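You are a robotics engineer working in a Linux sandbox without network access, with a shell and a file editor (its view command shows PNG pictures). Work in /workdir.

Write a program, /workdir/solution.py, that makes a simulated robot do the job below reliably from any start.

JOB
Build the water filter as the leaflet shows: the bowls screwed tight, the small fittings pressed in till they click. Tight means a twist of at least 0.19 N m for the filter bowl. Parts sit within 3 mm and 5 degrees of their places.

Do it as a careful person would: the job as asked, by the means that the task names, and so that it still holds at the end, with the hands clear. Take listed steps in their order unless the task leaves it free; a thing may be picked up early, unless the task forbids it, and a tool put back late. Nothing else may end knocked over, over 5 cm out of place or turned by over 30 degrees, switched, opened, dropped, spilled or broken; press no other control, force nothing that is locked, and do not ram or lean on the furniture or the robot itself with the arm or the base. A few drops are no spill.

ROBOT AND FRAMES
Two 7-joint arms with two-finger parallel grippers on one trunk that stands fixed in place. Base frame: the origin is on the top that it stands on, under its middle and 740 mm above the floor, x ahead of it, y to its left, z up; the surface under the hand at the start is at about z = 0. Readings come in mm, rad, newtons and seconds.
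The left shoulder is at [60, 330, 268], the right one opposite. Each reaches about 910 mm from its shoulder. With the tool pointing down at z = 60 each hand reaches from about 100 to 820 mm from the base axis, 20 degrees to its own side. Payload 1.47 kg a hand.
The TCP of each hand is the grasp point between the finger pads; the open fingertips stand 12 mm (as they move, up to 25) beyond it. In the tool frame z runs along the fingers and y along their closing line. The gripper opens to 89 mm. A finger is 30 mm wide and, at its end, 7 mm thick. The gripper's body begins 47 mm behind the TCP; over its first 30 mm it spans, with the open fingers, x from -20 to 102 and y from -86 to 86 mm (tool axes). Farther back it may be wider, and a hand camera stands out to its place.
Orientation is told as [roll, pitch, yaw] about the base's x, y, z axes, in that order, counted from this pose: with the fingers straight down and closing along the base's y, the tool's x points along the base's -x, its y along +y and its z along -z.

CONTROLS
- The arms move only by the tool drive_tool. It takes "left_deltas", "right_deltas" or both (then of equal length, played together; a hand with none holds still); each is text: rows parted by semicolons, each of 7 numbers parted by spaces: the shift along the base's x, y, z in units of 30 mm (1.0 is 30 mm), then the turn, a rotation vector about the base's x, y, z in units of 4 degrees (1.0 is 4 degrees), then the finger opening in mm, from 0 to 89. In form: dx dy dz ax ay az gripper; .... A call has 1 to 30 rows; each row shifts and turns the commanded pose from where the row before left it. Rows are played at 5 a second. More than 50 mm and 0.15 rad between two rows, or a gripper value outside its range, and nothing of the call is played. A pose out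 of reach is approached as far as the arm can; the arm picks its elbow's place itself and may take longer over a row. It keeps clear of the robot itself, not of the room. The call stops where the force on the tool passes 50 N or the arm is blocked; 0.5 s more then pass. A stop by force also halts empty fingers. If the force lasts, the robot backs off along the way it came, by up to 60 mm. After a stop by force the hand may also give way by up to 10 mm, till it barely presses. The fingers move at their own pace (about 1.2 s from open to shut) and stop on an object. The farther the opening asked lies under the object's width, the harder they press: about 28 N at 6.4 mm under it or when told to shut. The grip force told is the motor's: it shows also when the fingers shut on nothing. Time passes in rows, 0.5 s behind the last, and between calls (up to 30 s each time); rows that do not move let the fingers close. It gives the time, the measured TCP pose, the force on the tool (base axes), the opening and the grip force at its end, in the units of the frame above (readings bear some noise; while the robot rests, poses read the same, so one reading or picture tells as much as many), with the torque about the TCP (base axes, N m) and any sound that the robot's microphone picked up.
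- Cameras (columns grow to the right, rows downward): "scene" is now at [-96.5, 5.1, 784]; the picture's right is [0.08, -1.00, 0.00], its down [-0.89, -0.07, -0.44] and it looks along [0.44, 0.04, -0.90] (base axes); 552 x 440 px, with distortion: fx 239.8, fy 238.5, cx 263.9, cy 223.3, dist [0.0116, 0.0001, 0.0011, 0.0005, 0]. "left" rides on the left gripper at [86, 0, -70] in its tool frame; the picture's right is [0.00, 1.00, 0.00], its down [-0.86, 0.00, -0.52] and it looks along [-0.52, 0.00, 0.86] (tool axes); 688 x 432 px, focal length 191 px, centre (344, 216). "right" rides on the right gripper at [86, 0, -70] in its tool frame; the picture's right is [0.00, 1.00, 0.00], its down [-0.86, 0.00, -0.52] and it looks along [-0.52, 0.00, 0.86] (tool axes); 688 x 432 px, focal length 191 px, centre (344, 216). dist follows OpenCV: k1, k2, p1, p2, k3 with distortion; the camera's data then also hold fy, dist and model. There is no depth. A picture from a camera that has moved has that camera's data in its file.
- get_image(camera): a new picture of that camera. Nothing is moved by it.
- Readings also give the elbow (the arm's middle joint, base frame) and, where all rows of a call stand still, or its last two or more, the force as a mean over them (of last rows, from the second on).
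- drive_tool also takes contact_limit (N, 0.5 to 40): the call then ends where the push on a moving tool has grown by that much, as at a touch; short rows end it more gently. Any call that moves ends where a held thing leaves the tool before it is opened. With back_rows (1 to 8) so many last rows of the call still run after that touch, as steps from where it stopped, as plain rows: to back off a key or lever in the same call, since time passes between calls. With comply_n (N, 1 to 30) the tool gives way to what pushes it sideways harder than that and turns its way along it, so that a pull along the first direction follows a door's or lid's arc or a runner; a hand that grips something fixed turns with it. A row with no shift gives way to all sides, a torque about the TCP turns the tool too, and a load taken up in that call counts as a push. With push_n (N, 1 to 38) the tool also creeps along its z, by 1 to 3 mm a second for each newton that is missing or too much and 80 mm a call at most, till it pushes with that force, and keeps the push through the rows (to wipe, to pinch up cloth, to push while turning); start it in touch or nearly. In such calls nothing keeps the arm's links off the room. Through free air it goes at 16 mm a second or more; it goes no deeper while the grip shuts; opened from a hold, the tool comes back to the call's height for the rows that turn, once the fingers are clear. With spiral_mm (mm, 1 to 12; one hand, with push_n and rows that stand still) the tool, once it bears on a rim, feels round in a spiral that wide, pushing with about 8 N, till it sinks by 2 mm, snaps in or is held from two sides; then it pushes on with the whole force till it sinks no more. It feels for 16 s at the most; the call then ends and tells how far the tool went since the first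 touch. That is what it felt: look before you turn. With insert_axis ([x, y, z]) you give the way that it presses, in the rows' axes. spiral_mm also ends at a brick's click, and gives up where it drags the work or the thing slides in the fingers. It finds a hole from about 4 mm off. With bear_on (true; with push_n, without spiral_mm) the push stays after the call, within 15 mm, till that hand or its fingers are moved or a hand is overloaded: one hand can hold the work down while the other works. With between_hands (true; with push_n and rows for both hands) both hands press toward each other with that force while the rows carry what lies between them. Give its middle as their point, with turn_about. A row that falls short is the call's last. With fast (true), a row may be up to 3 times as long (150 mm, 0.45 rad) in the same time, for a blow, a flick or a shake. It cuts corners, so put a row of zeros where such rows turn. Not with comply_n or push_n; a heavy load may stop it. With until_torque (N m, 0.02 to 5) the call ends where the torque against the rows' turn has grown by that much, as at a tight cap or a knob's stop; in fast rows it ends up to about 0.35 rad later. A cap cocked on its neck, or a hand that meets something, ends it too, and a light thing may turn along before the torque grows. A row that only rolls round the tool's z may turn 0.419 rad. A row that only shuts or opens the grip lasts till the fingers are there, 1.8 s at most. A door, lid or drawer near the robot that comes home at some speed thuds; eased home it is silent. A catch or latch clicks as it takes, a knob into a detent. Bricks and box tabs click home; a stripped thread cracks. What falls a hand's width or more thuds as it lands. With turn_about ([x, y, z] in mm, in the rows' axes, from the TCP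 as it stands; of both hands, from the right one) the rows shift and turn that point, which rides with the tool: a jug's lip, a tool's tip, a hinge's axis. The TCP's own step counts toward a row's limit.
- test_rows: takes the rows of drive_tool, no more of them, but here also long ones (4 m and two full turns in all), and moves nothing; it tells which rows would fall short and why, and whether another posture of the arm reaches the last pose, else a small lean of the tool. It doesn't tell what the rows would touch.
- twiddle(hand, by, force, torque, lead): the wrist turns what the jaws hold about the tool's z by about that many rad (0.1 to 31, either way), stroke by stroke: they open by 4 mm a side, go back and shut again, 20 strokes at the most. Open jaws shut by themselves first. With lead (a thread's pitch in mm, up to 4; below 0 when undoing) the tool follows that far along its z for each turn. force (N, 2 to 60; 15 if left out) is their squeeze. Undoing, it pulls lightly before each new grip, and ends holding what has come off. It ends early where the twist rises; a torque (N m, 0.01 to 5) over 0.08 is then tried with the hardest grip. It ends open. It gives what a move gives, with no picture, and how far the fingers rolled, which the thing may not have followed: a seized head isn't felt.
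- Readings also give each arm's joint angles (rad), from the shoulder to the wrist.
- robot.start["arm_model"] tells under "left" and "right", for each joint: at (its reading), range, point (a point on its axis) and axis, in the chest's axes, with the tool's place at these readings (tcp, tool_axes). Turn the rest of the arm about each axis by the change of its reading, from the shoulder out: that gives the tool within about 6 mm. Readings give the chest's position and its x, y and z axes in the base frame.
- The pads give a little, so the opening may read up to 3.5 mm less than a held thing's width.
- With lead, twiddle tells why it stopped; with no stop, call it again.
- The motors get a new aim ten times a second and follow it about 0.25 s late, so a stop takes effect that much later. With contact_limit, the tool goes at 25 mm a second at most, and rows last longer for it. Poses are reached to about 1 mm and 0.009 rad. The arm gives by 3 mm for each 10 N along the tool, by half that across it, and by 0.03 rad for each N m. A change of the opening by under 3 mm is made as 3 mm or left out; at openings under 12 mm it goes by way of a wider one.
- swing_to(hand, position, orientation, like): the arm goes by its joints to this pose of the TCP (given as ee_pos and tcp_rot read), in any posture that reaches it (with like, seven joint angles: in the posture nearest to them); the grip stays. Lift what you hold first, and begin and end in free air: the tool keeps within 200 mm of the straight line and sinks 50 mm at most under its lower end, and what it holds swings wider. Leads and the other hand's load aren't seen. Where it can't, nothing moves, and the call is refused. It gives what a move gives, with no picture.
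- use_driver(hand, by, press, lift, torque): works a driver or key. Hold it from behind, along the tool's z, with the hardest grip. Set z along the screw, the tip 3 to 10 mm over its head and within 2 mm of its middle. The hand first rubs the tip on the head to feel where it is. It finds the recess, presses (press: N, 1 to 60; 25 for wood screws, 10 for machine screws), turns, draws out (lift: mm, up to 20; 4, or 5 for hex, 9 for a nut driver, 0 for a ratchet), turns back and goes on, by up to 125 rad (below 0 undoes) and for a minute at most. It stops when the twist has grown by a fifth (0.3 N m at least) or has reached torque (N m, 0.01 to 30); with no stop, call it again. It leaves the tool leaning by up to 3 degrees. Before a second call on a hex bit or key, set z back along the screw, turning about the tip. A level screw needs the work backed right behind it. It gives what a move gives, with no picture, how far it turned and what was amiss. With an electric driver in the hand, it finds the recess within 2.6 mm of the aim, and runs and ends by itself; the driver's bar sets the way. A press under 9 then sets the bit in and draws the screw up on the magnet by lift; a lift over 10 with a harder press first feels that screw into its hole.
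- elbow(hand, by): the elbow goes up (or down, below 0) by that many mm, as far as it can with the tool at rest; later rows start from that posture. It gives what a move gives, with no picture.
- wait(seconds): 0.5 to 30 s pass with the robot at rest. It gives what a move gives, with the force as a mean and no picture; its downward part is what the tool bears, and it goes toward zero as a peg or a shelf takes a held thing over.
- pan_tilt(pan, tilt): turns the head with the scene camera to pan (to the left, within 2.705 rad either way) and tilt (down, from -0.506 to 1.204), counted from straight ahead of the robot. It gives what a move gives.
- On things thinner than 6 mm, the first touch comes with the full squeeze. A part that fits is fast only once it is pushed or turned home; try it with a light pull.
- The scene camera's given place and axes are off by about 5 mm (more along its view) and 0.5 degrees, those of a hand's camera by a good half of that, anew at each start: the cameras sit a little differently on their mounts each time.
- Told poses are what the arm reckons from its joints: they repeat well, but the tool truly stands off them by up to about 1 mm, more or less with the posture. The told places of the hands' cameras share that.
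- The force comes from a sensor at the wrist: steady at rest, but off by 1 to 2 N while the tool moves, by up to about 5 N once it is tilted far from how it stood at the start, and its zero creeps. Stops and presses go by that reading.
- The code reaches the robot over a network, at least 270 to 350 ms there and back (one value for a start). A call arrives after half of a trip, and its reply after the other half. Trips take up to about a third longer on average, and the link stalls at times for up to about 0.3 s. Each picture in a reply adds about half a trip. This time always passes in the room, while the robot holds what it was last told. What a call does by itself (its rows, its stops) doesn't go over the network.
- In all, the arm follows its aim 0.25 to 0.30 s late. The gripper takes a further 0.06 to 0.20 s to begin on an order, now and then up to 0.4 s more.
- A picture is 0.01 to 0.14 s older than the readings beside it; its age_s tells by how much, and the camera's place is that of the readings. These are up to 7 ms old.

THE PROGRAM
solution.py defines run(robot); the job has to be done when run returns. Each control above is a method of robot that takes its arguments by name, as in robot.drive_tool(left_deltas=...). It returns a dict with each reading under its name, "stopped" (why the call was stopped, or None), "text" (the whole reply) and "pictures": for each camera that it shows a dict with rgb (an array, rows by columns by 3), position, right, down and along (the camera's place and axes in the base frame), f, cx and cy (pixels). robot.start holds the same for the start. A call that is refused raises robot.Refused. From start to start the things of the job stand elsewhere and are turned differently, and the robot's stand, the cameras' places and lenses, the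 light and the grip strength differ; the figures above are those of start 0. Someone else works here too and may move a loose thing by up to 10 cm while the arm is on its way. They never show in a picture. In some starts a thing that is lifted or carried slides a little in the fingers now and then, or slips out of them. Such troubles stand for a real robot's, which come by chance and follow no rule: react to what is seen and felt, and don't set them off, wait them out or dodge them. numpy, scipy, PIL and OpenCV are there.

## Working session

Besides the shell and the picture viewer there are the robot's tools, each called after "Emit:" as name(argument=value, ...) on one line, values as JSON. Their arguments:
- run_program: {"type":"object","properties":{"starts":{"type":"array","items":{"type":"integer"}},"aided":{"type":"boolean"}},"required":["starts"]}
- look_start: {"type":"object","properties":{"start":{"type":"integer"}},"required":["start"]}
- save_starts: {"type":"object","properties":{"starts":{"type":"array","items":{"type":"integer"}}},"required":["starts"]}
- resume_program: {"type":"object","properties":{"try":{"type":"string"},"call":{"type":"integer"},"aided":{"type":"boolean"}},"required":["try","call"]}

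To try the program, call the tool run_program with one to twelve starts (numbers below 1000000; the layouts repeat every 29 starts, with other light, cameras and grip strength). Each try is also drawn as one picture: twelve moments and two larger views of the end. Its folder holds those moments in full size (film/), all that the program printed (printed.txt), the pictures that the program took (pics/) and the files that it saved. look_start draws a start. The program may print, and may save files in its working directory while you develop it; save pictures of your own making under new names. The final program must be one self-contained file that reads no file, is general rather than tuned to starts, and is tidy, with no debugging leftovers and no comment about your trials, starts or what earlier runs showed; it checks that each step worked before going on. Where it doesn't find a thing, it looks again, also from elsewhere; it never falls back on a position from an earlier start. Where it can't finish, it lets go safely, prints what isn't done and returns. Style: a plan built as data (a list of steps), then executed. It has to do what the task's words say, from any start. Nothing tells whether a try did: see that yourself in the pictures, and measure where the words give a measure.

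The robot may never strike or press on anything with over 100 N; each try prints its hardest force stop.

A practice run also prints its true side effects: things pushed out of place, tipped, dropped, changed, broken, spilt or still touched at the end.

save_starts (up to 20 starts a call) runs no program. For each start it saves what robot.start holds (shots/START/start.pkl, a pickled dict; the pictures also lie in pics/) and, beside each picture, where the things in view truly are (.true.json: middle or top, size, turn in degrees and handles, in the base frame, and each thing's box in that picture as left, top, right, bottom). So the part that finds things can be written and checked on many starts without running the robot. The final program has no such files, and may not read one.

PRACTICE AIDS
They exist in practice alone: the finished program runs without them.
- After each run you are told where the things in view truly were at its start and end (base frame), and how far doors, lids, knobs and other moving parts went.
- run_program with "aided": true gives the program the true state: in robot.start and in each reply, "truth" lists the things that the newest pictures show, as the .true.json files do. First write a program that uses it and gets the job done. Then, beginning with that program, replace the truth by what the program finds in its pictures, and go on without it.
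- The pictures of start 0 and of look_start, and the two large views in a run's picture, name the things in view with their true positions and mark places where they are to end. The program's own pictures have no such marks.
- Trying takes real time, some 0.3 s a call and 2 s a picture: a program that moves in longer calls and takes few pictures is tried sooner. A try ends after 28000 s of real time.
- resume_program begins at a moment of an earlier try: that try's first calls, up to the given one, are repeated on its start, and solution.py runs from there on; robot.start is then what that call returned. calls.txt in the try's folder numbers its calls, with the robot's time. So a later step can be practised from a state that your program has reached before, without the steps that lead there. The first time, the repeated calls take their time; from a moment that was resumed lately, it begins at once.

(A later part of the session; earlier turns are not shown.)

```bash
cd /workdir; cat src/f_bench.py src/g_plan.py dev/plan.py
```

```text
# ---------------------------------------------------------------------------------------------------- what is known

ON_THE_TABLE = firmness((30, 30, 2), (0.003, 0.003, 0.2))


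@dataclass(eq=False)
class Part:
    name: str
    kind: Kind
    pose: np.ndarray = None
    seated: bool = False


class Bench:
    """Where the board, the base, the leaflet and the parts are, as last seen."""

    def __init__(self, parts):
        self.parts = parts
        self.board = self.base = self.leaflet = None

    def solids(self, without=()):
        """All that is known, as it looks, but for the things at the given poses."""
        fixed = [(TABLE, np.eye(4)), (BOARD_SHAPE, self.board), (BASE_SHAPE, self.base), (LEAFLET_SHAPE, self.leaflet)]
        things = fixed + [(part.kind.shape, part.pose) for part in self.parts]
        return joined(shape.at(place) for shape, place in things if place is not None and not any(place is gone for gone in without))

    def obstacles(self, without=None, flat=True):
        """All that must not be touched, a little enlarged; flat takes in the table and the board."""
        things = [(HOLDER_POSTS.grown(1), self.board), (BASE_BULK, self.base), (LEAFLET_BULK, self.leaflet), (WALL, self.board)]
        things += [(TABLE, np.eye(4)), (BOARD_BULK, self.board)] * flat
        things += [(part.kind.shape.grown(1 if part.seated else 3), part.pose) for part in self.parts if part is not without]
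        return joined(shape.at(place) for shape, place in things if place is not None)

    def floor(self, places):
        """The height of the flat top under places (..., 2)."""
        height = np.zeros(places.shape[:-1])
        for frame, half, top in ((self.board, (130, 330), 8), (self.base, (48, 165), 40)):
            if frame is not None:
                height[(np.abs((places - frame[:2, 3]) @ frame[:2, :2]) < half).all(-1)] = top
        return height

    def floors(self):
        """The flat tops under the cells of the evidence, and NaN away from the work."""
        cells = np.stack(np.meshgrid(*map(np.arange, Evidence.COUNT[:2]), indexing="ij"), -1)
        places = Evidence.CORNER[:2] + cells * Evidence.CELL[:2]
        if self.board is None:
            return self.floor(places)
        near = (np.abs((places - self.board[:2, 3]) @ self.board[:2, :2]) < (360, 560)).all(-1)
        return np.where(near, self.floor(places), np.nan)

    def holders(self, kind):
        """The poses in which a part of this kind would stand in the board's holders."""
        turns = [UPRIGHT] if kind.round else yawed(UPRIGHT, 24)
        return [self.board @ pose((*place, 10), turn) for place in HOLDERS for turn in turns if kind.fits_holder]

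    def find_fixtures(self, evidence):
        """Finds the base, the board and the leaflet."""
        self.board = self.base = self.leaflet = None
        views, floors = evidence.views, self.floors()
        guesses = evidence.guesses(pattern_of(BASE_MARKS), yawed(UPRIGHT, 144), np.full(144, 8), floors, count=2)
        self.base = self._best(BASE_SHAPE, guesses, views, 0.5)
        if self.base is None:
            return
        beige = cv2.morphologyEx((evidence.grid(BEIGE, [2])[..., 2] > 110).astype(np.uint8), cv2.MORPH_OPEN, np.ones((5, 5)))
        patches = [Evidence.CORNER[:2] + line[:, 0, ::-1] * Evidence.CELL[:2] for line in cv2.findContours(beige, cv2.RETR_EXTERNAL, 2)[0]]
        patches = [patch for patch in patches if np.linalg.norm(patch - self.base[:2, 3], axis=1).min() < 180]
        if patches:
            middle, _, angle = cv2.minAreaRect(np.concatenate(patches).astype(np.float32))
            turn = min(yawed(rot(angle * DEG * Z), 4), key=lambda turn: angle_between(turn[:, 0], self.base[:3, 0]))
            self.board = self._best(BOARD_SHAPE, [pose((*middle, 0), turn)], views, 0.4)
        evidence.explain(BASE_FEATURES.at(self.base))
        guesses = evidence.guesses(LEAFLET_PATTERN, yawed(UPRIGHT, 61, 1.2), np.zeros(61), self.floors(), count=3)
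        self.leaflet = self._best(LEAFLET_SHAPE, guesses, views, 0.3)
        if self.leaflet is not None:
            evidence.explain(LEAFLET_SHAPE.at(self.leaflet))

    def _best(self, shape, guesses, views, needed):
        fits = [fit(shape, guess, views, self.solids(), ON_THE_TABLE, (10, 5, 3, 2), np.zeros(3)) for guess in guesses]
        self.last = fits
        best = max(fits, key=lambda one: one.match, default=None)
        return best.pose if best and best.match > needed else None

    def find(self, part, evidence):
        """Looks for a part all over the table; says whether it was found."""
        kind, part.pose = part.kind, None
        lifts = [-kind.lowest(turn) for turn in kind.rests]
        fits = []
        for guess in evidence.guesses(kind.pattern, kind.rests, lifts, self.floors(), self.holders(kind), 14):
            if len(fits) >= 6 and max(one.match for one in fits) > kind.sure:
                break
            fits.append(self.settle(part, guess, evidence.views))
        self.last = fits
        best = max(fits, key=lambda one: one.match, default=None)
        if best and best.match > 0.45:
            part.pose = best.pose
            evidence.explain(kind.shape[kind.shape.colours != GLASS].at(part.pose))
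        return part.pose is not None

    def settle(self, part, guess, views, reaches=(6, 4, 2)):
        """Fits a part that is at rest near the guess."""
        kind, scene = part.kind, self.solids([part.pose])
        views = best_views(views, apply(guess, [kind.middle])[0])
        return fit(kind.shape, guess, views, scene, firmness((15, 15, 5), (0.15, 0.15, 0.4)), reaches, kind.middle)
# ---------------------------------------------------------------------------------------------------- planning a move

MOST_LEAN = 66 * DEG
PICK_PLAY, DROP_PLAY = 12.0, 7.0
Grasps = namedtuple("Grasps", "frames widths costs groups")
Move = namedtuple("Move", "hand start goal grasp width posture hover height spin cost")


@cache
def grasps_of(kind):
    """Tool poses in the part's frame that hold it; those of one group differ only by a shift."""
    found = []
    leans = np.array([0, 15, 30, 38, 45, 52, 60, 75, 90, 105, 120, 135, 150, 165]) * DEG
    leans = np.r_[leans, np.pi] if kind.round else np.r_[leans, np.pi, -leans[1:]]
    for group, (hold, lean, flip) in enumerate(product(kind.holds, leans, (1, -1))):
        line, tip, beside = np.linspace(hold.start, hold.end, 24), fingertip(hold.width), cross(hold.closing, Z)
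        length, way = line[-1, 2] - line[0, 2], np.sin(lean) * beside - np.cos(lean) * Z
        turn = np.column_stack([cross(flip * hold.closing, way), flip * hold.closing, way])
        # A grasp is placed by how far the pads' foremost corners reach across the line and along it.
        ahead, onward = beside * np.sign(np.sin(lean) + 1e-6), Z * np.sign(way[2] - 1e-6)
        corners = np.array([(-15, 0, tip), (15, 0, tip)]) @ turn.T
        acrosses = np.r_[hold.depth - 1.6, hold.depth - 4, 15] if abs(np.sin(lean)) < 0.1 else hold.depth - np.array([1.6, 3.5, 7, 12, -3, -7])
        alongs = np.arange(-length / 2, length / 2 + 22, max(2.5, length / 10))
        reaches = np.array(list(product(acrosses, alongs))) - ((corners @ ahead).max(), (corners @ onward).max())
        frames = pose(line.mean(0) + reaches @ (ahead, onward), turn)
        x, _, z = np.moveaxis(apply(inverse(frames), line), 2, 0)
        inset = np.minimum(np.minimum(15 - np.abs(x), tip - z), z - tip + 31)
        covered, deepest = (inset > 0.5).mean(1) * length, inset.max(1)
        lever = np.linalg.norm(frames[:, :3, 3] + (tip - 14) * way - kind.middle, axis=1)
        costs = 0.9 * (1 - np.minimum(covered / min(length, 28), 1)) + 0.06 * (15 - deepest) + lever / 150
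        good = np.flatnonzero((covered >= hold.needed) & (deepest > 3.5))
        hand = (PALM + finger_links(hold.width)).grown(3) + pads(hold.width + 3)
        good, kept = good[hand.clearance(inverse(frames[good]), kind.body, 1.0) > 0], []
        for k in good[np.argsort(costs[good])]:
            if not (reaches[kept] < reaches[k] + 0.1).all(1).any():
                kept.append(k)
        found += [(frames[k], hold.width, costs[k], group) for k in kept]
    return Grasps(*map(np.array, zip(*found)))


def sweep(start, end, spin=0):
    """Tool poses from start to end along which the lean and the heading each change evenly; spin adds full turns."""
    leans = [least_turn(-Z, frame[:3, 2]) for frame in (start, end)]
    first, last = (rot(-lean) @ frame[:3, :3] for lean, frame in zip(leans, (start, end)))
    heading, way = rotvec(last @ first.T)[2] + 2 * np.pi * spin, end[:3, 3] - start[:3, 3]
    count = int(max(np.linalg.norm(way) / 25, (abs(heading) + np.linalg.norm(leans[1] - leans[0])) / 0.12)) + 1
    share = np.arange(1, count + 1)[:, None] / count
    return pose(start[:3, 3] + share * way, rot(leans[0] + share * (leans[1] - leans[0])) @ rot(share * heading * Z) @ first)


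def at_height(frame, height):
    return shifted(frame, (height - frame[2, 3]) * Z)


class Planner:
    """Finds grasps, postures and ways by which a hand can take a part from one pose to another."""

    def __init__(self, body, bench):
        self.body, self.bench = body, bench

    def obstacles(self, hand, part=None):
        other = self.body.other(hand)
        return self.bench.obstacles(part) + self.body.frame + other.arm.solids(other.parked)

    def moves(self, part, starts, goals, most_lean=MOST_LEAN):
        """Yields the moves from any of the starts to any of the goals, the best first."""
        grasps, near = grasps_of(part.kind), self.bench.obstacles(part) + self.body.frame
        picks, places = starts[None] @ grasps.frames[:, None], goals[None] @ grasps.frames[:, None]
        can_pick, can_place = -picks[..., 2, 2] > np.cos(MOST_LEAN), -places[..., 2, 2] > np.cos(most_lean)
        pick_costs = self._costs(picks, can_pick & can_place.any(1)[:, None], grasps.widths, PICK_PLAY, near)
        place_costs = self._costs(places, can_place & np.isfinite(pick_costs).any(1)[:, None], grasps.widths, DROP_PLAY, near)
        choices = []
        for group in np.unique(grasps.groups[np.isfinite(place_costs).any(1)]):
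            members = np.flatnonzero(grasps.groups == group)
            totals = grasps.costs[members, None, None] + pick_costs[members, :, None] + place_costs[members, None]
            choices += [(totals[:, a, b].min(), members[totals[:, a, b].argmin()], group, a, b)
                        for a, b in np.argwhere(np.isfinite(totals).any(0))]
        if not choices:
            return
        costs, *numbers = np.array(choices).T
        number, group, a, b = np.array(numbers, int)
        swing = np.linalg.norm(rotvec(picks[number, a, :3, :3] @ np.swapaxes(places[number, b, :3, :3], 1, 2)), axis=1)
        totals = np.array([costs + 0.12 * swing + 0.25 * (hand is not self.body.active)
                           + self._strains(hand, part, picks[number, a], group * len(starts) + a)
                           + self._strains(hand, part, places[number, b], group * len(goals) + b) for hand in self.body.hands])
        tries = Counter()
        for side, k in zip(*np.unravel_index(np.argsort(totals, None), totals.shape)):
            keys = (side, "pick", group[k], a[k]), (side, "place", group[k], b[k])
            if np.isinf(totals[side, k]) or tries.total() > 150:
                return
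            if max(tries[key] for key in keys) < 4:
                tries.update(keys)
                move = Move(self.body.hands[side], starts[a[k]], goals[b[k]], grasps.frames[number[k]], grasps.widths[number[k]],
                            None, None, None, None, totals[side, k])
                if move := self._worked_out(part, move):
                    yield move

    @staticmethod
    def _costs(tools, wanted, widths, play, obstacles):
        """How unwelcome each tool pose (grasp, part pose) is for its lean and for its nearness to other things."""
        gaps = np.zeros(wanted.shape)
        for width in np.unique(widths):
            some = wanted & (widths == width)[:, None]
            gaps[some] = obstacles.clearance(tools[some], hand_body(width, width + play), 6.0)
        return np.where(gaps > 0.9, 0.6 * (1 + tools[..., 2, 2]) + 0.9 * np.exp(-np.maximum(gaps, 0) / 2), np.inf)

    def _strains(self, hand, part, tools, keys):
        """How awkward it is for the arm to reach each pose; poses with one key count as the same."""
        _, firsts, back = np.unique(keys, return_index=True, return_inverse=True)
        joints, which = hand.arm.postures(tools[firsts])
        strains = np.full(len(firsts), np.inf)
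        if len(joints):
            gaps = hand.arm.clearance(joints, self.obstacles(hand, part))
            np.minimum.at(strains, which[gaps > 8], (0.5 * hand.arm.strain(joints) + np.exp(-gaps / 15))[gaps > 8])
        return strains[back]

    def _worked_out(self, part, move):
        """The move with its heights and the arm's first posture filled in, or None where there is no free way."""
        arm, obstacles = move.hand.arm, self.obstacles(move.hand, part)
        pick, place = move.start @ move.grasp, move.goal @ move.grasp
        hover = self.clear_above(pick, obstacles + part.kind.shape.at(move.start))
        leave = self.clear_above(place, obstacles + part.kind.shape.at(move.goal))
        down, up = line_of_poses(hover, pick, 12), line_of_poses(place, leave, 12)
        if any(obstacles.clearance(leg, hand_body(move.width, move.width + play), 1.0).min() < 0.8
               for leg, play in ((down, PICK_PLAY), (up, DROP_PLAY))):
            return None
        starts = arm.postures([hover])[0]
        heading = rotvec(sweep(pick, place)[0, :3, :3] @ pick[:3, :3].T)[2]
        for spin in (0, -np.sign(heading)):
            for height in max(pick[2, 3], place[2, 3] + 15) + np.arange(35, 200, 25):
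                across = sweep(at_height(pick, height), at_height(place, height), spin)
                if (obstacles.clearance(across @ inverse(move.grasp), part.kind.body, 17.0).min() > 16
                        and obstacles.clearance(across, hand_body(move.width, move.width), 11.0).min() > 10):
                    break
            else:
                continue
            path = np.concatenate([through([hover, pick, at_height(pick, height)], step=40), across,
                                   through([across[-1], place, leave], step=40)])
            passed, fine = arm.follow(starts, path)
            if fine.any():
                passed = passed[fine]
                gaps = arm.clearance(passed.reshape(-1, 7), obstacles).reshape(len(passed), -1).min(1)
                effort = arm.strain(passed).max(1) + 2 * np.exp(-gaps / 15) + 0.03 * np.abs(starts[fine] - move.hand.joints).sum(1)
                best = np.where(gaps > 8, effort, np.inf).argmin()
                if gaps[best] > 8:
                    return move._replace(posture=starts[fine][best], hover=hover, height=height, spin=spin)
        return None

    @staticmethod
    def clear_above(tool, obstacles):
        """The lowest pose straight above the tool's from which the open hand can swing."""
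        above = shifted(np.tile(tool, (14, 1, 1)), np.arange(60, 270, 15)[:, None] * Z)
        gaps = (obstacles.distance(apply(above, HAND_BALLS[:, :3]), 80.0) - HAND_BALLS[:, 3]).min(1)
        return above[np.minimum(gaps, 26).argmax()]

    def spots(self, part):
        """Places on a flat top with room round them, the best first."""
        places = np.array(list(product(np.arange(140, 470, 15.0), np.arange(-500, 501, 15.0))))
        radius = np.linalg.norm(part.kind.skin - part.kind.middle, axis=1).max() + 12
        floors = self.bench.floor(places[:, None] + radius * yawed(UPRIGHT, 12)[:, :2, 0])
        spots = np.column_stack([places, floors[:, 0]])[(np.ptp(floors, axis=1) == 0) & (floors[:, 0] < 20)]
        things = self.bench.obstacles(part, flat=False) + self.body.frame
        gaps = things.distance(spots + 20 * Z, 110.0)
        worth = gaps - 0.08 * np.linalg.norm(spots - part.pose[:3, 3], axis=1) - 0.25 * np.abs(spots[:, 0] - 320)
        worth[gaps < radius + 10] = -np.inf
        while np.isfinite(worth).any():
            best = spots[worth.argmax()]
            yield best
            worth[np.linalg.norm(spots - best, axis=1) < 110] = -np.inf

    def direct(self, part, seat):
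        kind = part.kind
        return next(self.moves(part, kind.alike(part.pose), kind.alike(seat)[:24]), None)

    def by_way_of_a_spot(self, part, seat):
        """A move that sets the part down so that the next one can take it to its seat."""
        kind = part.kind
        for spot in islice(self.spots(part), 4):
            upright = [pose for turn in kind.rests[:1] if turn[2, 2] > 0.9 for pose in kind.alike(kind.resting(turn, spot))[:24]]
            lying = [kind.resting(turn, spot) for turn in (ROLLED if kind.round else FLAT)]
            for starts in (upright, lying)[not upright:]:
                for onward in islice(self.moves(part, np.array(starts), kind.alike(seat)[:24]), 1 if starts is upright else 3):
                    if move := next(self.moves(part, kind.alike(part.pose), kind.alike(onward.start)), None):
                        return move
        return None

    def aside(self, part):
        """Any move that sets the part down where there is room."""
        kind = part.kind
        for spot in islice(self.spots(part), 3):
            turns = [turn for turn in kind.rests if turn[2, 2] > -0.9]
            goals = np.concatenate([kind.alike(kind.resting(turn, spot))[:24] if turn[2, 2] > 0.9 else [kind.resting(turn, spot)] for turn in turns])
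            if move := next(self.moves(part, kind.alike(part.pose), goals), None):
                return move
        return None
from data import *
import json,sys
NAMES={'filter bowl':BOWL,'orange cartridge':CARTRIDGES[ORANGE],'black cartridge':CARTRIDGES[BLACK],'white cartridge':CARTRIDGES[WHITE],'flush stopper':STOPPER,'inlet elbow':ELBOW,'flow knob':KNOB,'filter spout':SPOUT}
class Fake:
    def __init__(s,st): s.start=st
def world(s,seed=0):
    rng=np.random.default_rng(seed+s); st=pickle.load(open(f'../shots/{s%29}/start.pkl','rb')); th={}
    for c in ['scene','left','right']:
        for t in json.load(open(f'../shots/{s%29}/pics/000_{c}.true.json'))['things']: th[(t['name'],tuple(t['centre']))]=t
    body=Body(Fake(st)); parts=[]; b=Bench(parts)
    for t in th.values():
        c=np.array(t['centre'],float); n=t['name']
        if 'base' in n: b.base=pose((c[0],c[1],8)); b.board=pose((c[0]+62,c[1],0))
        elif 'leaf' in n: R=rot(Z*(t['yaw']+90)*DEG); b.leaflet=pose(np.r_[c[:2],0]-96*R[:,0],R)
        elif n in NAMES:
            k=NAMES[n]
            if k is SPOUT: R=rot(Z*np.pi/2)@rot(-Y*t['tilt']*DEG)
            elif t['tilt']==0: R=rot(Z*(np.pi/2 if k is ELBOW else 0))
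            elif t['tilt']==180: R=UPSIDE_DOWN
            elif k is ELBOW: R=rot(Z*rng.uniform(0,7))@[ON_SIDE,ON_OTHER_SIDE][rng.integers(2)]
            else: R=rot(Z*(t['yaw']*DEG+np.pi*rng.integers(2)))@ON_SIDE
            P=pose(c-R@(k.middle+(1.85*Z if k is KNOB else 0)),R); parts.append(Part(n,k,P))
    for h in body.hands:
        q=h.arm.postures([pose((90,h.side*620,330),tool_turn(yaw=y)) for y in np.arange(8)*np.pi/4])[0]; h.parked=q[h.arm.strain(q).argmin()]
    return body,b
def desc(m):
    A,B=m.start@m.grasp,m.goal@m.grasp
    return '%s l%.0f>%.0f@%.0f h%.0f c%.1f'%(m.hand.name[0],np.arccos(-A[2,2].clip(-1,1))/DEG,np.arccos(-B[2,2].clip(-1,1))/DEG,np.arctan2(-B[1,2],-B[0,2])/DEG,m.height,m.cost)
STAGES=[[(CARTRIDGES[c],(*p,44)) for c,p in SEATS.items()],[(BOWL,(*p,40)) for p in SEATS.values()],[(ELBOW,(*BLUE_SOCKET,34))],[(STOPPER,(*RED_SOCKET,34))],[(KNOB,(*KNOB_SHAFT,38))],[(SPOUT,(*SPOUT_SOCKET,34))]]
def solve(s):
    body,b=world(s); P=Planner(body,b); line=f'{s}:'; t00=time.process_time()
    for stage in STAGES:
        for k,seat in stage:
            seat=b.base@pose(seat); ps=[p for p in b.parts if p.kind is k and not p.seated]
            if not ps: continue
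            p=min(ps,key=lambda p:np.linalg.norm(p.pose[:3,3]-seat[:3,3])); line+=' | '+p.name.split()[0 if 'cartr' in p.name else 1][:2]
            for n in range(3):
                m=P.direct(p,seat)
                if m: line+=' '+desc(m); break
                m=P.by_way_of_a_spot(p,seat); tag=' VIA '
                if not m: m=P.aside(p); tag=' ASIDE '
                if not m: line+=' FAIL'; break
                line+=tag+desc(m)+' %s;'%m.goal[:2,3].round(); p.pose=m.goal
            p.pose=seat; p.seated=True
            if m: body.active=m.hand
    print(line,'t%.0f'%(time.process_time()-t00),flush=True)
if __name__=='__main__':
    t=time.process_time(); print({n:len(grasps_of(k).frames) for n,k in NAMES.items()},time.process_time()-t,[len(c[2]) for c in hand_body(18.,30.)])
    for s in map(int,sys.argv[1:]): solve(s)
```

```bash
cd /workdir; cat dev/collect.py dev/det.py dev/data.py dev/lab.py dev/summ.py dev/build.sh dev/mont.py; cat solution.py; ls runs
```

```text
import sys; sys.path.insert(0,'/workdir/dev')
from sol import *
import pickle
def run(robot):
    b=Body(robot); out=dict(start={k:v for k,v in robot.start.items()},views=[])
    unk=block((-300,900),(-900,900),(-50,180))+block((520,900),(-900,900),(0,290))+block((650,900),(-900,900),(0,900))
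    def park(h): h.go_to([pose((90,h.side*620,330),tool_turn(yaw=y)) for y in np.arange(8)*np.pi/4],unk+h.surroundings())
    L,R=b.hands
    for h in (R,L):
        try: park(h)
        except Trouble as e: print('park',h.name,e)
    for h in (L,R):
        for (x,y,yaw) in [(250,390,-90*h.side),(235,130,0),(345,130,180),(345,380,180)]:
            try: h.go_to([pose((x,h.side*y,250),tool_turn(yaw=(yaw+d)*DEG)) for d in(0,)],unk+h.surroundings())
            except Trouble as e: print(h.name,x,y,yaw,e); continue
            b.call('wait',seconds=0.5); r=b.call('get_image',camera=h.name)
            out['views'].append(dict(hand=h.name,P=r['pictures'][h.name],truth=r.get('truth'),read={k:v for k,v in b.readings.items() if k not in('pictures','truth','text','arm_model')}))
        park(h)
    print('time',b.readings['time'],'cpu',time.process_time())
    pickle.dump(out,open('survey.pkl','wb'))
from data import *
import sys
def views_of(d):
    arms=arms_of(d['start']); frame=MAST+joined(a.column for a in arms.values()); mounts={}
    for h in HANDS:
        mounts[h]=calibrate([View(v['P'],CAMERA_MOUNT,finger_links(89)) for v in d['views'] if v['hand']==h])
    out=[]
    for v in d['views']:
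        h=v['hand']; o=HANDS[h=='left']; r=v['read']; T=toolof(v)
        rob=(fingers(89)+PALM[:2]).at(T)+frame+arms[o].solids(np.array(r[o+'_joint angles']))+arms[h].solids(np.array(r[h+'_joint angles']))[:8]
        w=View(v['P'],T@mounts[h],rob); w.tool=T; w.hand=h; out.append(w)
    return out,mounts
def newparts(): return [Part('filter bowl',BOWL) for _ in range(3)]+[Part('orange cartridge',CARTRIDGES[ORANGE]),Part('flow knob',KNOB),Part('flush stopper',STOPPER),Part('inlet elbow',ELBOW),Part('black cartridge',CARTRIDGES[BLACK]),Part('white cartridge',CARTRIDGES[WHITE]),Part('filter spout',SPOUT)]
def analyse(s,verbose=True):
    d=load(s); T=truths(d); t0=time.process_time(); views,mounts=views_of(d); b=Bench(newparts()); ev=Evidence(views); b.find_fixtures(ev); t1=time.process_time()
    tr=lambda n:[t for t in T if n in t['name']]
    if verbose:
        cams=pickle.load(open('cams0.pkl','rb'))[0]
        print(s,'cam',*[(inverse(cams[s,h])@mounts[h])[:3,3] for h in HANDS if (s,h) in cams],'base',b.base[:3,3]-np.r_[tr('base')[0]['centre'][:2],8],rotvec(b.base[:3,:3])/DEG,'board',b.board[:3,3]-np.r_[tr('board')[0]['centre'][:2],0],
          'leaf',None if b.leaflet is None else (inverse(b.leaflet)@[*tr('leaflet')[0]['centre'],1])[:2],[int(100*f.match) for f in b.last],'t %.1f'%(t1-t0))
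    line=''
    for p in b.parts:
        ok=b.find(p,ev); ms='/'.join('%.0f'%(100*f.match) for f in b.last); p.fits=b.last
        if not ok: line+=f' | {p.name[-7:]} MISSING {ms}'; continue
        c=apply(p.pose,[p.kind.middle+(1.85*Z if p.kind is KNOB else 0)])[0]; t=min(tr(p.name),key=lambda t:np.linalg.norm(t['centre']-c)); e=c-t['centre']; p.truth=t
        tilt=angle_between(p.pose[:3,2],Z)/DEG; dt=min(abs(tilt-t['tilt']),abs(180-tilt-t['tilt']) if 'cartr' in p.name else 999)
        line+=' | %s%s %.1f,%.1f,%.1f t%.0f %s'%('!!' if np.linalg.norm(e)>3 or dt>6 else '',p.name.split()[0 if 'cartr' in p.name else 1][:3],*e,dt,ms)
    if verbose: print('   ',line,'t %.1f'%(time.process_time()-t1),flush=True)
    return b,views
if __name__=='__main__':
    for s in map(int,sys.argv[1:]): analyse(s)
from sol import *
import pickle,glob
np.set_printoptions(precision=2,suppress=True,linewidth=190)
STARTS=[0,1,3,4,6,7,12,13,18,19,21,22]
def load(s): return pickle.load(open(sorted(glob.glob(f'/workdir/runs/01[12]_start{s}/survey.pkl'))[-1],'rb'))
def cam(P): return pose(P['position'],np.column_stack([P['right'],P['down'],P['along']]))
def toolof(v): r=v['read'];h=v['hand']; return pose(r[h+'_ee_pos'],tool_turn(*r[h+'_tcp_rot']))
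def truths(d):
    th={}
    for v in d['views']:
        for t in v['truth']: th[(t['name'],tuple(t['centre']))]=t
    return list(th.values())
def proj(C,pts):
    q=apply(inverse(C),np.atleast_2d(pts)); return q[:,:2]/q[:,2:]*191.2+(344,216),q[:,2]
TABLE=block((-200,800),(-700,750),(-20,0),GREY)
def mkview(v,arms=None,mount=CAMERA_MOUNT,told=False):
    T=cam(v['P'])@inverse(CAMERA_MOUNT) if told else toolof(v); r=v['read']
    rob=(fingers(r[v['hand']+'_finger_gap'])+PALM[:2]).at(T)
    w=View(v['P'],T@mount,rob); w.tool=T; w.hand=v['hand']; return w
def show(view,own,scene,reach=3,K=4,pad=12,size=None):
    own=own[own.colours!=GLASS]; e=view.edges(own,scene,reach)
    uv,_=view.project(own.skin(10)); c=(uv.max(0)+uv.min(0))/2; r=(uv.max(0)-uv.min(0)).max()/2+pad
    if size: K=size/(2*r)
    M=np.array([[K,0,K*(r-c[0])],[0,K,K*(r-c[1])]]); n=size or int(2*r*K)
    im=cv2.warpAffine(view.rgb,M,(n,n),flags=cv2.INTER_CUBIC)
    if e:
        for p,q,f in zip(view.project(e.points)[0],e.pixels,e.found):
            a=tuple((M@[*p,1]).round().astype(int)); b=tuple((M@[*q,1]).round().astype(int))
            if f: cv2.line(im,a,b,(255,0,255),1)
            cv2.circle(im,a,1,(0,255,0) if f else (255,0,0),-1)
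    return im
def tile(ims,cols,name='/tmp/m.png'):
    ims=list(ims)+[ims[0]*0]*(-len(ims)%cols)
    cv2.imwrite(name,np.vstack([np.hstack(ims[k:k+cols]) for k in range(0,len(ims),cols)])[:,:,::-1])
from det import *
KK={'filter bowl':BOWL,'orange cartridge':CARTRIDGES[ORANGE],'black cartridge':CARTRIDGES[BLACK],'white cartridge':CARTRIDGES[WHITE],'flush stopper':STOPPER,'inlet elbow':ELBOW,'flow knob':KNOB,'filter spout':SPOUT}
I={**pickle.load(open('inita.pkl','rb')),**pickle.load(open('initb.pkl','rb'))}
def true_scene(s):
    d=load(s); c=np.array([t['centre'] for t in truths(d) if 'base' in t['name']][0]); P=pose((c[0],c[1],8)); Q=pose((c[0]+62,c[1],0)); out=[]
    parts=[(n,Pp,t) for n,Pp,t in I[s]['parts'] if 'spout' not in n]
    ts=[t for t in truths(d) if 'spout' in t['name']][0]; R=rot(Z*np.pi/2)@rot(-Y*ts['tilt']*DEG)
    parts.append(('filter spout',pose(np.array(ts['centre'])-R@SPOUT.middle,R),ts))
    for n,Pp,t in parts:
        if t['tilt']==0: Pp=pose(Pp[:3,3],axes_along(Z*np.sign(Pp[2,2]),Pp[:3,0]))
        mid=KK[n].middle if 'knob' not in n else np.array([0,0,11.])
        out.append((n,shifted(Pp,np.array(t['centre'])-apply(Pp,[mid])[0])))
    return d,P,Q,out
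if __name__=='__main__':
  D={}
  for s in STARTS:
    d,P,Q,parts=true_scene(s); views,_=views_of(d)
    items=[('table',block((P[0,3]-320,P[0,3]+200),(P[1,3]-590,P[1,3]+590),(-20,0),GREY)),('board',BOARD_SHAPE.at(Q)),('base',BASE_SHAPE.at(P))]+[(n,KK[n].shape.at(p)) for n,p in parts]
    sc=joined(x for n,x in items); names=np.concatenate([[n]*len(x) for n,x in items]); glass=sc[sc.colours==GLASS]; names=names[sc.colours!=GLASS]; sc=sc[sc.colours!=GLASS]
    for w in views:
        al=sc+w.robot; g=np.stack(np.meshgrid(np.arange(0,688,2),np.arange(0,432,2)),-1); rays=w.rays(g.reshape(-1,2)); idx=np.concatenate([al.cast(w.eye,rays[k:k+2000])[1] for k in range(0,len(rays),2000)]).reshape(g.shape[:2])
        gl=w.cover(glass,1)[::2,::2]; im=(cv2.GaussianBlur(w.rgb/w.table,(0,0),.8))[::2,::2]
        key=np.array([f'{n}:{c}' for n,c in zip(names,sc.colours)]+['x']*(len(w.robot)+1)); u,inv=np.unique(key,return_inverse=True); L=inv[idx]
        for k,n in enumerate(u):
            m=cv2.erode((L==k).astype(np.uint8),np.ones((3,3)))>0
            for tag,mm in(('',m&~gl),('/g',m&gl)):
                px=im[mm]
                if len(px) and n!='x': D.setdefault(n+tag,[]).append(px[np.random.permutation(len(px))[:150]])
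  D={k:np.concatenate(v) for k,v in D.items()}; pickle.dump(D,open('lab.pkl','wb'))
import json,glob,pickle,sys
ab={'beige work board':'brd','black cartridge':'K','white cartridge':'W','orange cartridge':'O','filter bowl':'B','filter spout':'sp','flow knob':'kn','flush stopper':'st','inlet elbow':'el','water filter leaflet':'lf','filter base':'base'}
for s in range(int(sys.argv[1]),int(sys.argv[2])):
    th={}
    for c in ['scene','left','right']:
        for t in json.load(open(f'shots/{s}/pics/000_{c}.true.json'))['things']:
            th[(t['name'],tuple(t['centre']))]=t
    print(s,'; '.join('%s %d,%d,%d y%d t%d'%(ab[k[0]],*k[1],th[k]['yaw'],th[k]['tilt']) for k in sorted(th) if ab[k[0]] not in('brd',)))
#!/bin/bash
cd /workdir; cat src/[a-z]_*.py > dev/sol.py
import sys
from PIL import Image, ImageDraw
# mont.py cols x0,y0,x1,y1 scale files...
cols=int(sys.argv[1]); box=tuple(map(int,sys.argv[2].split(','))); k=float(sys.argv[3]); fs=sys.argv[4:]
w,h=int((box[2]-box[0])*k),int((box[3]-box[1])*k)
W=Image.new('RGB',(w*cols,h*((len(fs)+cols-1)//cols)))
for i,f in enumerate(fs):
    im=Image.open(f).convert('RGB').crop(box).resize((w,h),Image.LANCZOS)
    ImageDraw.Draw(im).text((3,3),'/'.join(f.split('/')[-2:])[-34:],fill=(255,255,0))
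    W.paste(im,((i%cols)*w,(i//cols)*h))
W.save('/tmp/m.png')
import sys; sys.path.insert(0,'/workdir/dev')
from collect import run
003_start0
004_start0
005_start0
006_start15
007_start15
008_start0
009_start1
009_start2
009_start3
009_start4
010_start13
010_start22
010_start27
011_start0
011_start9
012_start0
012_start1
012_start12
012_start13
012_start18
012_start19
012_start21
012_start22
012_start3
012_start4
012_start6
012_start7
```

View /workdir/start0/pics/000_scene.png

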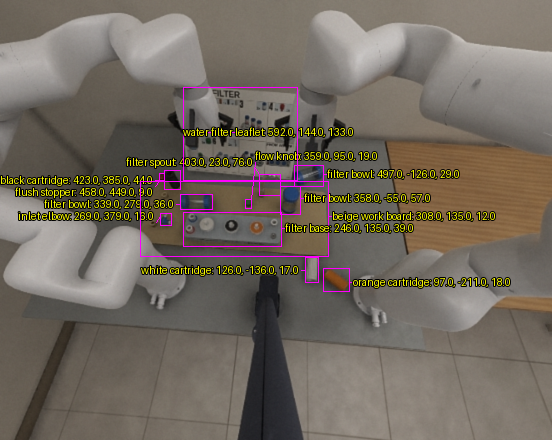

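```bash
cd /workdir; python dev/summ.py 0 29; ls runs/004_start0/pics | head -50
```

```text
0 K 423,385,44 y-19 t0; base 246,135,39 y-90 t0; B 339,279,36 y94 t90; B 358,-55,57 y-90 t0; B 497,-126,29 y26 t90; sp 403,23,76 y0 t4; kn 359,95,19 y31 t0; st 458,449,9 y102 t90; el 269,379,16 y19 t90; O 97,-211,18 y145 t90; lf 592,144,133 y-92 t0; W 126,-136,17 y-93 t90
1 K 220,240,44 y-48 t0; base 246,35,39 y-90 t0; B 306,-293,36 y-90 t100; B 358,-155,57 y-90 t0; B 403,224,36 y-132 t90; sp 403,-77,76 y0 t4; kn 350,-22,19 y144 t0; st 308,364,17 y-166 t90; el 323,296,16 y146 t90; O 170,-350,17 y170 t90; lf 567,134,133 y-88 t0; W 250,-222,44 y-140 t0
2 K 191,240,44 y-34 t0; base 246,35,39 y-90 t0; B 286,-260,36 y-28 t90; B 382,105,36 y25 t90; B 399,215,36 y1 t90; sp 403,-77,76 y0 t4; kn 414,13,19 y-99 t0; st 217,470,10 y-97 t90; el 435,281,16 y21 t90; O 139,-230,18 y-93 t90; lf 581,105,133 y-90 t0; W 243,-175,44 y-37 t0
3 K 139,410,17 y-107 t90; base 246,135,39 y-90 t0; B 404,-77,36 y140 t90; B 406,329,36 y-28 t90; B 421,-191,37 y-90 t101; sp 403,23,76 y0 t4; kn 343,53,19 y90 t0; st 123,494,10 y149 t90; el 251,379,16 y31 t90; O 306,-179,44 y136 t0; lf 595,71,133 y-88 t0; W 135,-147,18 y96 t90
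4 K 187,308,44 y179 t0; base 246,35,39 y-90 t0; B 344,-276,36 y-90 t89; B 346,98,36 y-83 t90; B 354,255,36 y12 t90; sp 403,-77,76 y0 t4; kn 428,33,19 y82 t0; st 340,359,18 y60 t91; el 451,319,13 y-30 t112; O 226,-277,44 y-170 t0; lf 586,17,133 y-86 t0; W 127,-158,17 y-97 t90
5 K 279,287,44 y167 t0; base 246,35,39 y-90 t0; B 341,206,36 y-101 t90; B 362,-269,36 y-76 t90; B 365,-163,36 y96 t90; sp 403,-77,76 y0 t4; kn 359,79,19 y149 t0; st 461,366,9 y5 t90; el 395,294,16 y88 t90; O 127,-242,17 y87 t90; lf 595,61,133 y-91 t0; W 262,-184,44 y171 t0
6 K 198,317,44 y47 t0; base 246,85,39 y-90 t0; B 290,-295,31 y30 t94; B 380,182,36 y-116 t90; B 405,90,36 y0 t89; sp 403,-27,76 y0 t4; kn 327,-47,19 y-21 t0; st 402,374,18 y-123 t90; el 460,324,8 y159 t90; O 229,-300,17 y-3 t90; lf 553,85,133 y-90 t0; W 124,-127,17 y-86 t90
7 K 318,358,44 y-158 t0; base 246,85,39 y-90 t0; B 358,-105,57 y-90 t0; B 358,275,57 y-90 t0; B 378,-242,37 y-90 t101; sp 403,-27,76 y0 t4; kn 327,154,19 y-36 t0; st 311,402,18 y-119 t90; el 433,330,16 y74 t90; O 270,-309,17 y3 t90; lf 585,128,133 y-93 t0; W 127,21,17 y-98 t90
8 K 314,284,44 y83 t0; base 246,35,39 y-90 t0; B 267,-182,36 y-26 t90; B 391,214,36 y-45 t90; B 437,-289,35 y-18 t89; sp 403,-77,76 y0 t4; kn 424,12,19 y116 t0; st 361,360,18 y113 t91; el 169,232,12 y168 t90; O 247,-293,44 y75 t0; lf 593,42,133 y-91 t0; W 119,-208,17 y90 t90
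9 K 130,194,44 y-21 t0; base 196,-15,39 y-90 t0; B 299,49,36 y-29 t90; B 308,-205,57 y-90 t0; B 349,-326,36 y-2 t90; sp 353,-127,76 y0 t4; kn 354,-22,19 y-85 t0; st 167,273,18 y100 t90; el 198,227,16 y152 t90; O 205,-304,44 y-66 t0; lf 545,-36,133 y-96 t0; W 200,-229,44 y-7 t0
10 K 121,124,17 y179 t90; base 246,35,39 y-90 t0; B 320,-249,36 y93 t90; B 344,54,36 y-99 t90; B 358,-155,57 y-90 t0; sp 403,-77,76 y0 t4; kn 358,255,19 y137 t0; st 238,346,18 y-144 t90; el 186,235,16 y-122 t90; O 197,-262,44 y-27 t0; lf 578,41,133 y-92 t0; W 485,-193,17 y-83 t90
11 K 265,280,44 y50 t0; base 246,35,39 y-90 t0; B 341,187,36 y93 t90; B 344,-25,36 y-87 t90; B 428,-257,36 y0 t89; sp 403,-77,76 y0 t4; kn 414,169,19 y93 t0; st 418,387,10 y116 t90; el 410,275,16 y-34 t90; O 312,-264,44 y163 t0; lf 588,111,133 y-90 t0; W 211,-179,44 y-169 t0
12 K 290,241,44 y87 t0; base 196,-15,39 y-90 t0; B 296,-328,36 y-90 t91; B 308,-205,57 y-90 t0; B 353,132,36 y66 t90; sp 353,-127,76 y0 t4; kn 343,39,19 y-102 t0; st 287,286,18 y-24 t90; el 136,189,16 y-155 t90; O 383,-313,44 y117 t0; lf 547,-28,133 y-91 t0; W 133,-241,44 y111 t0
13 K 185,349,44 y0 t0; base 246,85,39 y-90 t0; B 362,246,36 y44 t90; B 390,103,36 y-76 t90; B 407,-220,36 y0 t89; sp 403,-27,76 y0 t4; kn 273,294,19 y166 t0; st 307,382,18 y95 t90; el 452,329,11 y0 t69; O 240,-228,44 y-146 t0; lf 556,69,133 y-91 t0; W 129,109,17 y172 t90
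14 K 226,294,44 y105 t0; base 246,35,39 y-90 t0; B 291,-349,28 y-141 t90; B 358,-155,57 y-90 t0; B 396,188,36 y-125 t90; sp 403,-77,76 y0 t4; kn 406,29,19 y26 t0; st 428,385,9 y39 t90; el 415,282,16 y-19 t90; O 225,-343,17 y-165 t90; lf 588,-15,133 y-87 t0; W 210,-195,44 y-126 t0
15 K 193,283,44 y-95 t0; base 246,35,39 y-90 t0; B 358,-155,57 y-90 t0; B 371,-280,36 y-90 t89; B 391,239,36 y48 t90; sp 403,-77,76 y0 t4; kn 348,124,19 y-29 t0; st 418,314,17 y-73 t90; el 193,234,16 y25 t90; O 290,-290,44 y-101 t0; lf 580,8,133 y-96 t0; W 228,-180,44 y-90 t0
16 K 335,350,44 y-56 t0; base 246,85,39 y-90 t0; B 358,275,57 y-90 t0; B 368,-249,35 y-90 t88; B 379,78,36 y-88 t90; sp 403,-27,76 y0 t4; kn 368,192,19 y167 t0; st 331,411,18 y114 t91; el 454,326,12 y36 t90; O 270,-297,17 y96 t90; lf 561,36,133 y-93 t0; W 127,-172,17 y174 t90
17 K 223,307,44 y-120 t0; base 196,35,39 y-90 t0; B 291,-165,36 y170 t90; B 308,-294,36 y-90 t89; B 359,216,36 y0 t89; sp 353,-77,76 y0 t4; kn 328,-1,19 y-147 t0; st 350,407,10 y-78 t90; el 338,286,16 y-18 t90; O 214,-272,44 y-177 t0; lf 526,-28,133 y-89 t0; W 185,-211,44 y-54 t0
18 K 347,266,44 y-30 t0; base 246,35,39 y-90 t0; B 348,-112,36 y-177 t90; B 381,-253,36 y-90 t90; B 403,38,36 y-1 t90; sp 403,-77,76 y0 t4; kn 326,189,19 y-117 t0; st 350,383,16 y92 t180; el 424,315,16 y-84 t90; O 212,-342,17 y-87 t90; lf 581,124,133 y-86 t0; W 290,-217,44 y168 t0
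19 K 456,303,36 y-93 t0; base 246,35,39 y-90 t0; B 322,-340,31 y-146 t94; B 344,182,36 y-104 t90; B 398,-165,36 y-19 t90; sp 403,-77,76 y0 t4; kn 333,22,19 y28 t0; st 368,345,17 y-120 t90; el 383,269,16 y-166 t90; O 264,-351,17 y-164 t90; lf 566,42,133 y-87 t0; W 130,-218,17 y81 t90
20 K 185,243,44 y19 t0; base 246,35,39 y-90 t0; B 212,-256,36 y176 t90; B 365,42,36 y-54 t90; B 367,135,36 y3 t90; sp 403,-77,76 y0 t4; kn 342,-20,19 y-7 t0; st 291,355,18 y148 t90; el 434,280,16 y-20 t90; O 292,-251,44 y-96 t0; lf 601,7,133 y-91 t0; W 228,-180,44 y-90 t0
21 K 129,187,44 y47 t0; base 196,-15,39 y-90 t0; B 283,-361,34 y-31 t97; B 295,-62,36 y-108 t90; B 308,-205,57 y-90 t0; sp 353,-127,76 y0 t4; kn 373,71,19 y83 t0; st 306,336,16 y123 t180; el 153,262,16 y94 t90; O 347,-325,44 y89 t0; lf 544,51,133 y-82 t0; W 446,-276,17 y90 t90
22 K 274,214,44 y-5 t0; base 196,-15,39 y-90 t0; B 176,-301,36 y-90 t90; B 307,55,36 y-94 t90; B 346,138,36 y145 t90; sp 353,-127,76 y0 t4; kn 291,-134,19 y-118 t0; st 322,376,10 y91 t90; el 308,260,30 y-90 t0; O 240,-337,44 y173 t0; lf 532,35,133 y-83 t0; W 75,-98,17 y0 t90
23 K 301,307,44 y-50 t0; base 246,35,39 y-90 t0; B 358,-155,57 y-90 t0; B 360,205,36 y145 t90; B 413,-271,36 y45 t90; sp 403,-77,76 y0 t4; kn 386,-8,19 y-28 t0; st 474,334,10 y-34 t90; el 163,268,12 y-167 t90; O 192,-274,44 y-131 t0; lf 574,73,133 y-94 t0; W 186,-180,44 y-13 t0
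24 K 221,262,44 y160 t0; base 246,35,39 y-90 t0; B 298,-278,36 y-59 t91; B 372,18,36 y-56 t90; B 395,174,36 y-1 t90; sp 403,-77,76 y0 t4; kn 361,-77,19 y10 t0; st 331,337,18 y-57 t90; el 421,303,16 y-109 t90; O 207,-343,17 y92 t90; lf 592,12,133 y-92 t0; W 217,-199,44 y174 t0
25 K 225,323,44 y98 t0; base 246,85,39 y-90 t0; B 291,291,36 y150 t90; B 358,-105,57 y-90 t0; B 394,-212,36 y-163 t90; sp 403,-27,76 y0 t4; kn 373,279,19 y-2 t0; el 372,339,16 y-159 t90; O 282,-298,17 y-4 t90; lf 581,183,133 y-88 t0; W 282,-192,44 y-10 t0
26 K 127,256,18 y89 t90; base 246,35,39 y-90 t0; B 269,255,36 y35 t90; B 299,-173,36 y167 t90; B 304,-264,36 y-159 t90; sp 403,-77,76 y0 t4; kn 336,138,19 y94 t0; st 387,380,10 y164 t90; el 187,290,16 y-167 t90; O 486,-253,17 y-94 t90; lf 587,34,133 y-91 t0; W 216,-237,44 y-24 t0
27 K 203,359,44 y-180 t0; base 246,135,39 y-90 t0; B 358,-55,57 y-90 t0; B 358,156,36 y10 t90; B 419,-156,36 y-1 t91; sp 403,23,76 y0 t4; kn 423,208,19 y164 t0; st 292,415,18 y-2 t90; el 440,402,12 y33 t90; O 130,-231,17 y41 t90; lf 553,116,133 y-90 t0; W 281,-130,44 y138 t0
28 K 376,269,44 y80 t0; base 246,35,39 y-90 t0; B 358,-245,57 y-90 t0; B 358,-155,57 y-90 t0; B 384,40,36 y169 t90; sp 403,-77,76 y0 t4; kn 401,162,19 y-169 t0; st 462,370,16 y17 t180; el 173,262,14 y178 t90; O 199,-254,44 y-99 t0; lf 571,82,133 y-89 t0; W 228,-180,44 y-90 t0
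000_left.json
000_left.png
000_right.json
000_right.png
000_scene.json
000_scene.png
006_left.json
006_left.png
010_left.json
010_left.png
015_left.json
015_left.png
020_left.json
020_left.png
025_left.json
025_left.png
030_left.json
030_left.png
035_left.json
035_left.png
040_left.json
040_left.png
044_left.json
044_left.png
050_left.json
050_left.png
059_right.json
059_right.png
064_right.json
064_right.png
068_right.json
068_right.png
073_right.json
073_right.png
```

```bash
cd /workdir; ls runs/012_start1 runs/012_start1/pics runs/012_start1/film; ls pics; python dev/mont.py 2 0,0,688,432 1 runs/012_start1/pics/*_left.png
```

```text
runs/012_start1:
calls.txt
film
film.png
pics
printed.txt
solution.py
survey.pkl

runs/012_start1/film:
00_0s.png
01_7s.png
02_16s.png
03_24s.png
04_33s.png
05_39s.png
06_39s.png
07_49s.png
08_57s.png
09_63s.png
10_69s.png
11_73s.png

runs/012_start1/pics:
000_left.json
000_left.png
000_right.json
000_right.png
000_scene.json
000_scene.png
011_left.json
011_left.png
016_left.json
016_left.png
020_left.json
020_left.png
024_left.json
024_left.png
030_right.json
030_right.png
035_right.json
035_right.png
039_right.json
039_right.png
043_right.json
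043_right.png
```

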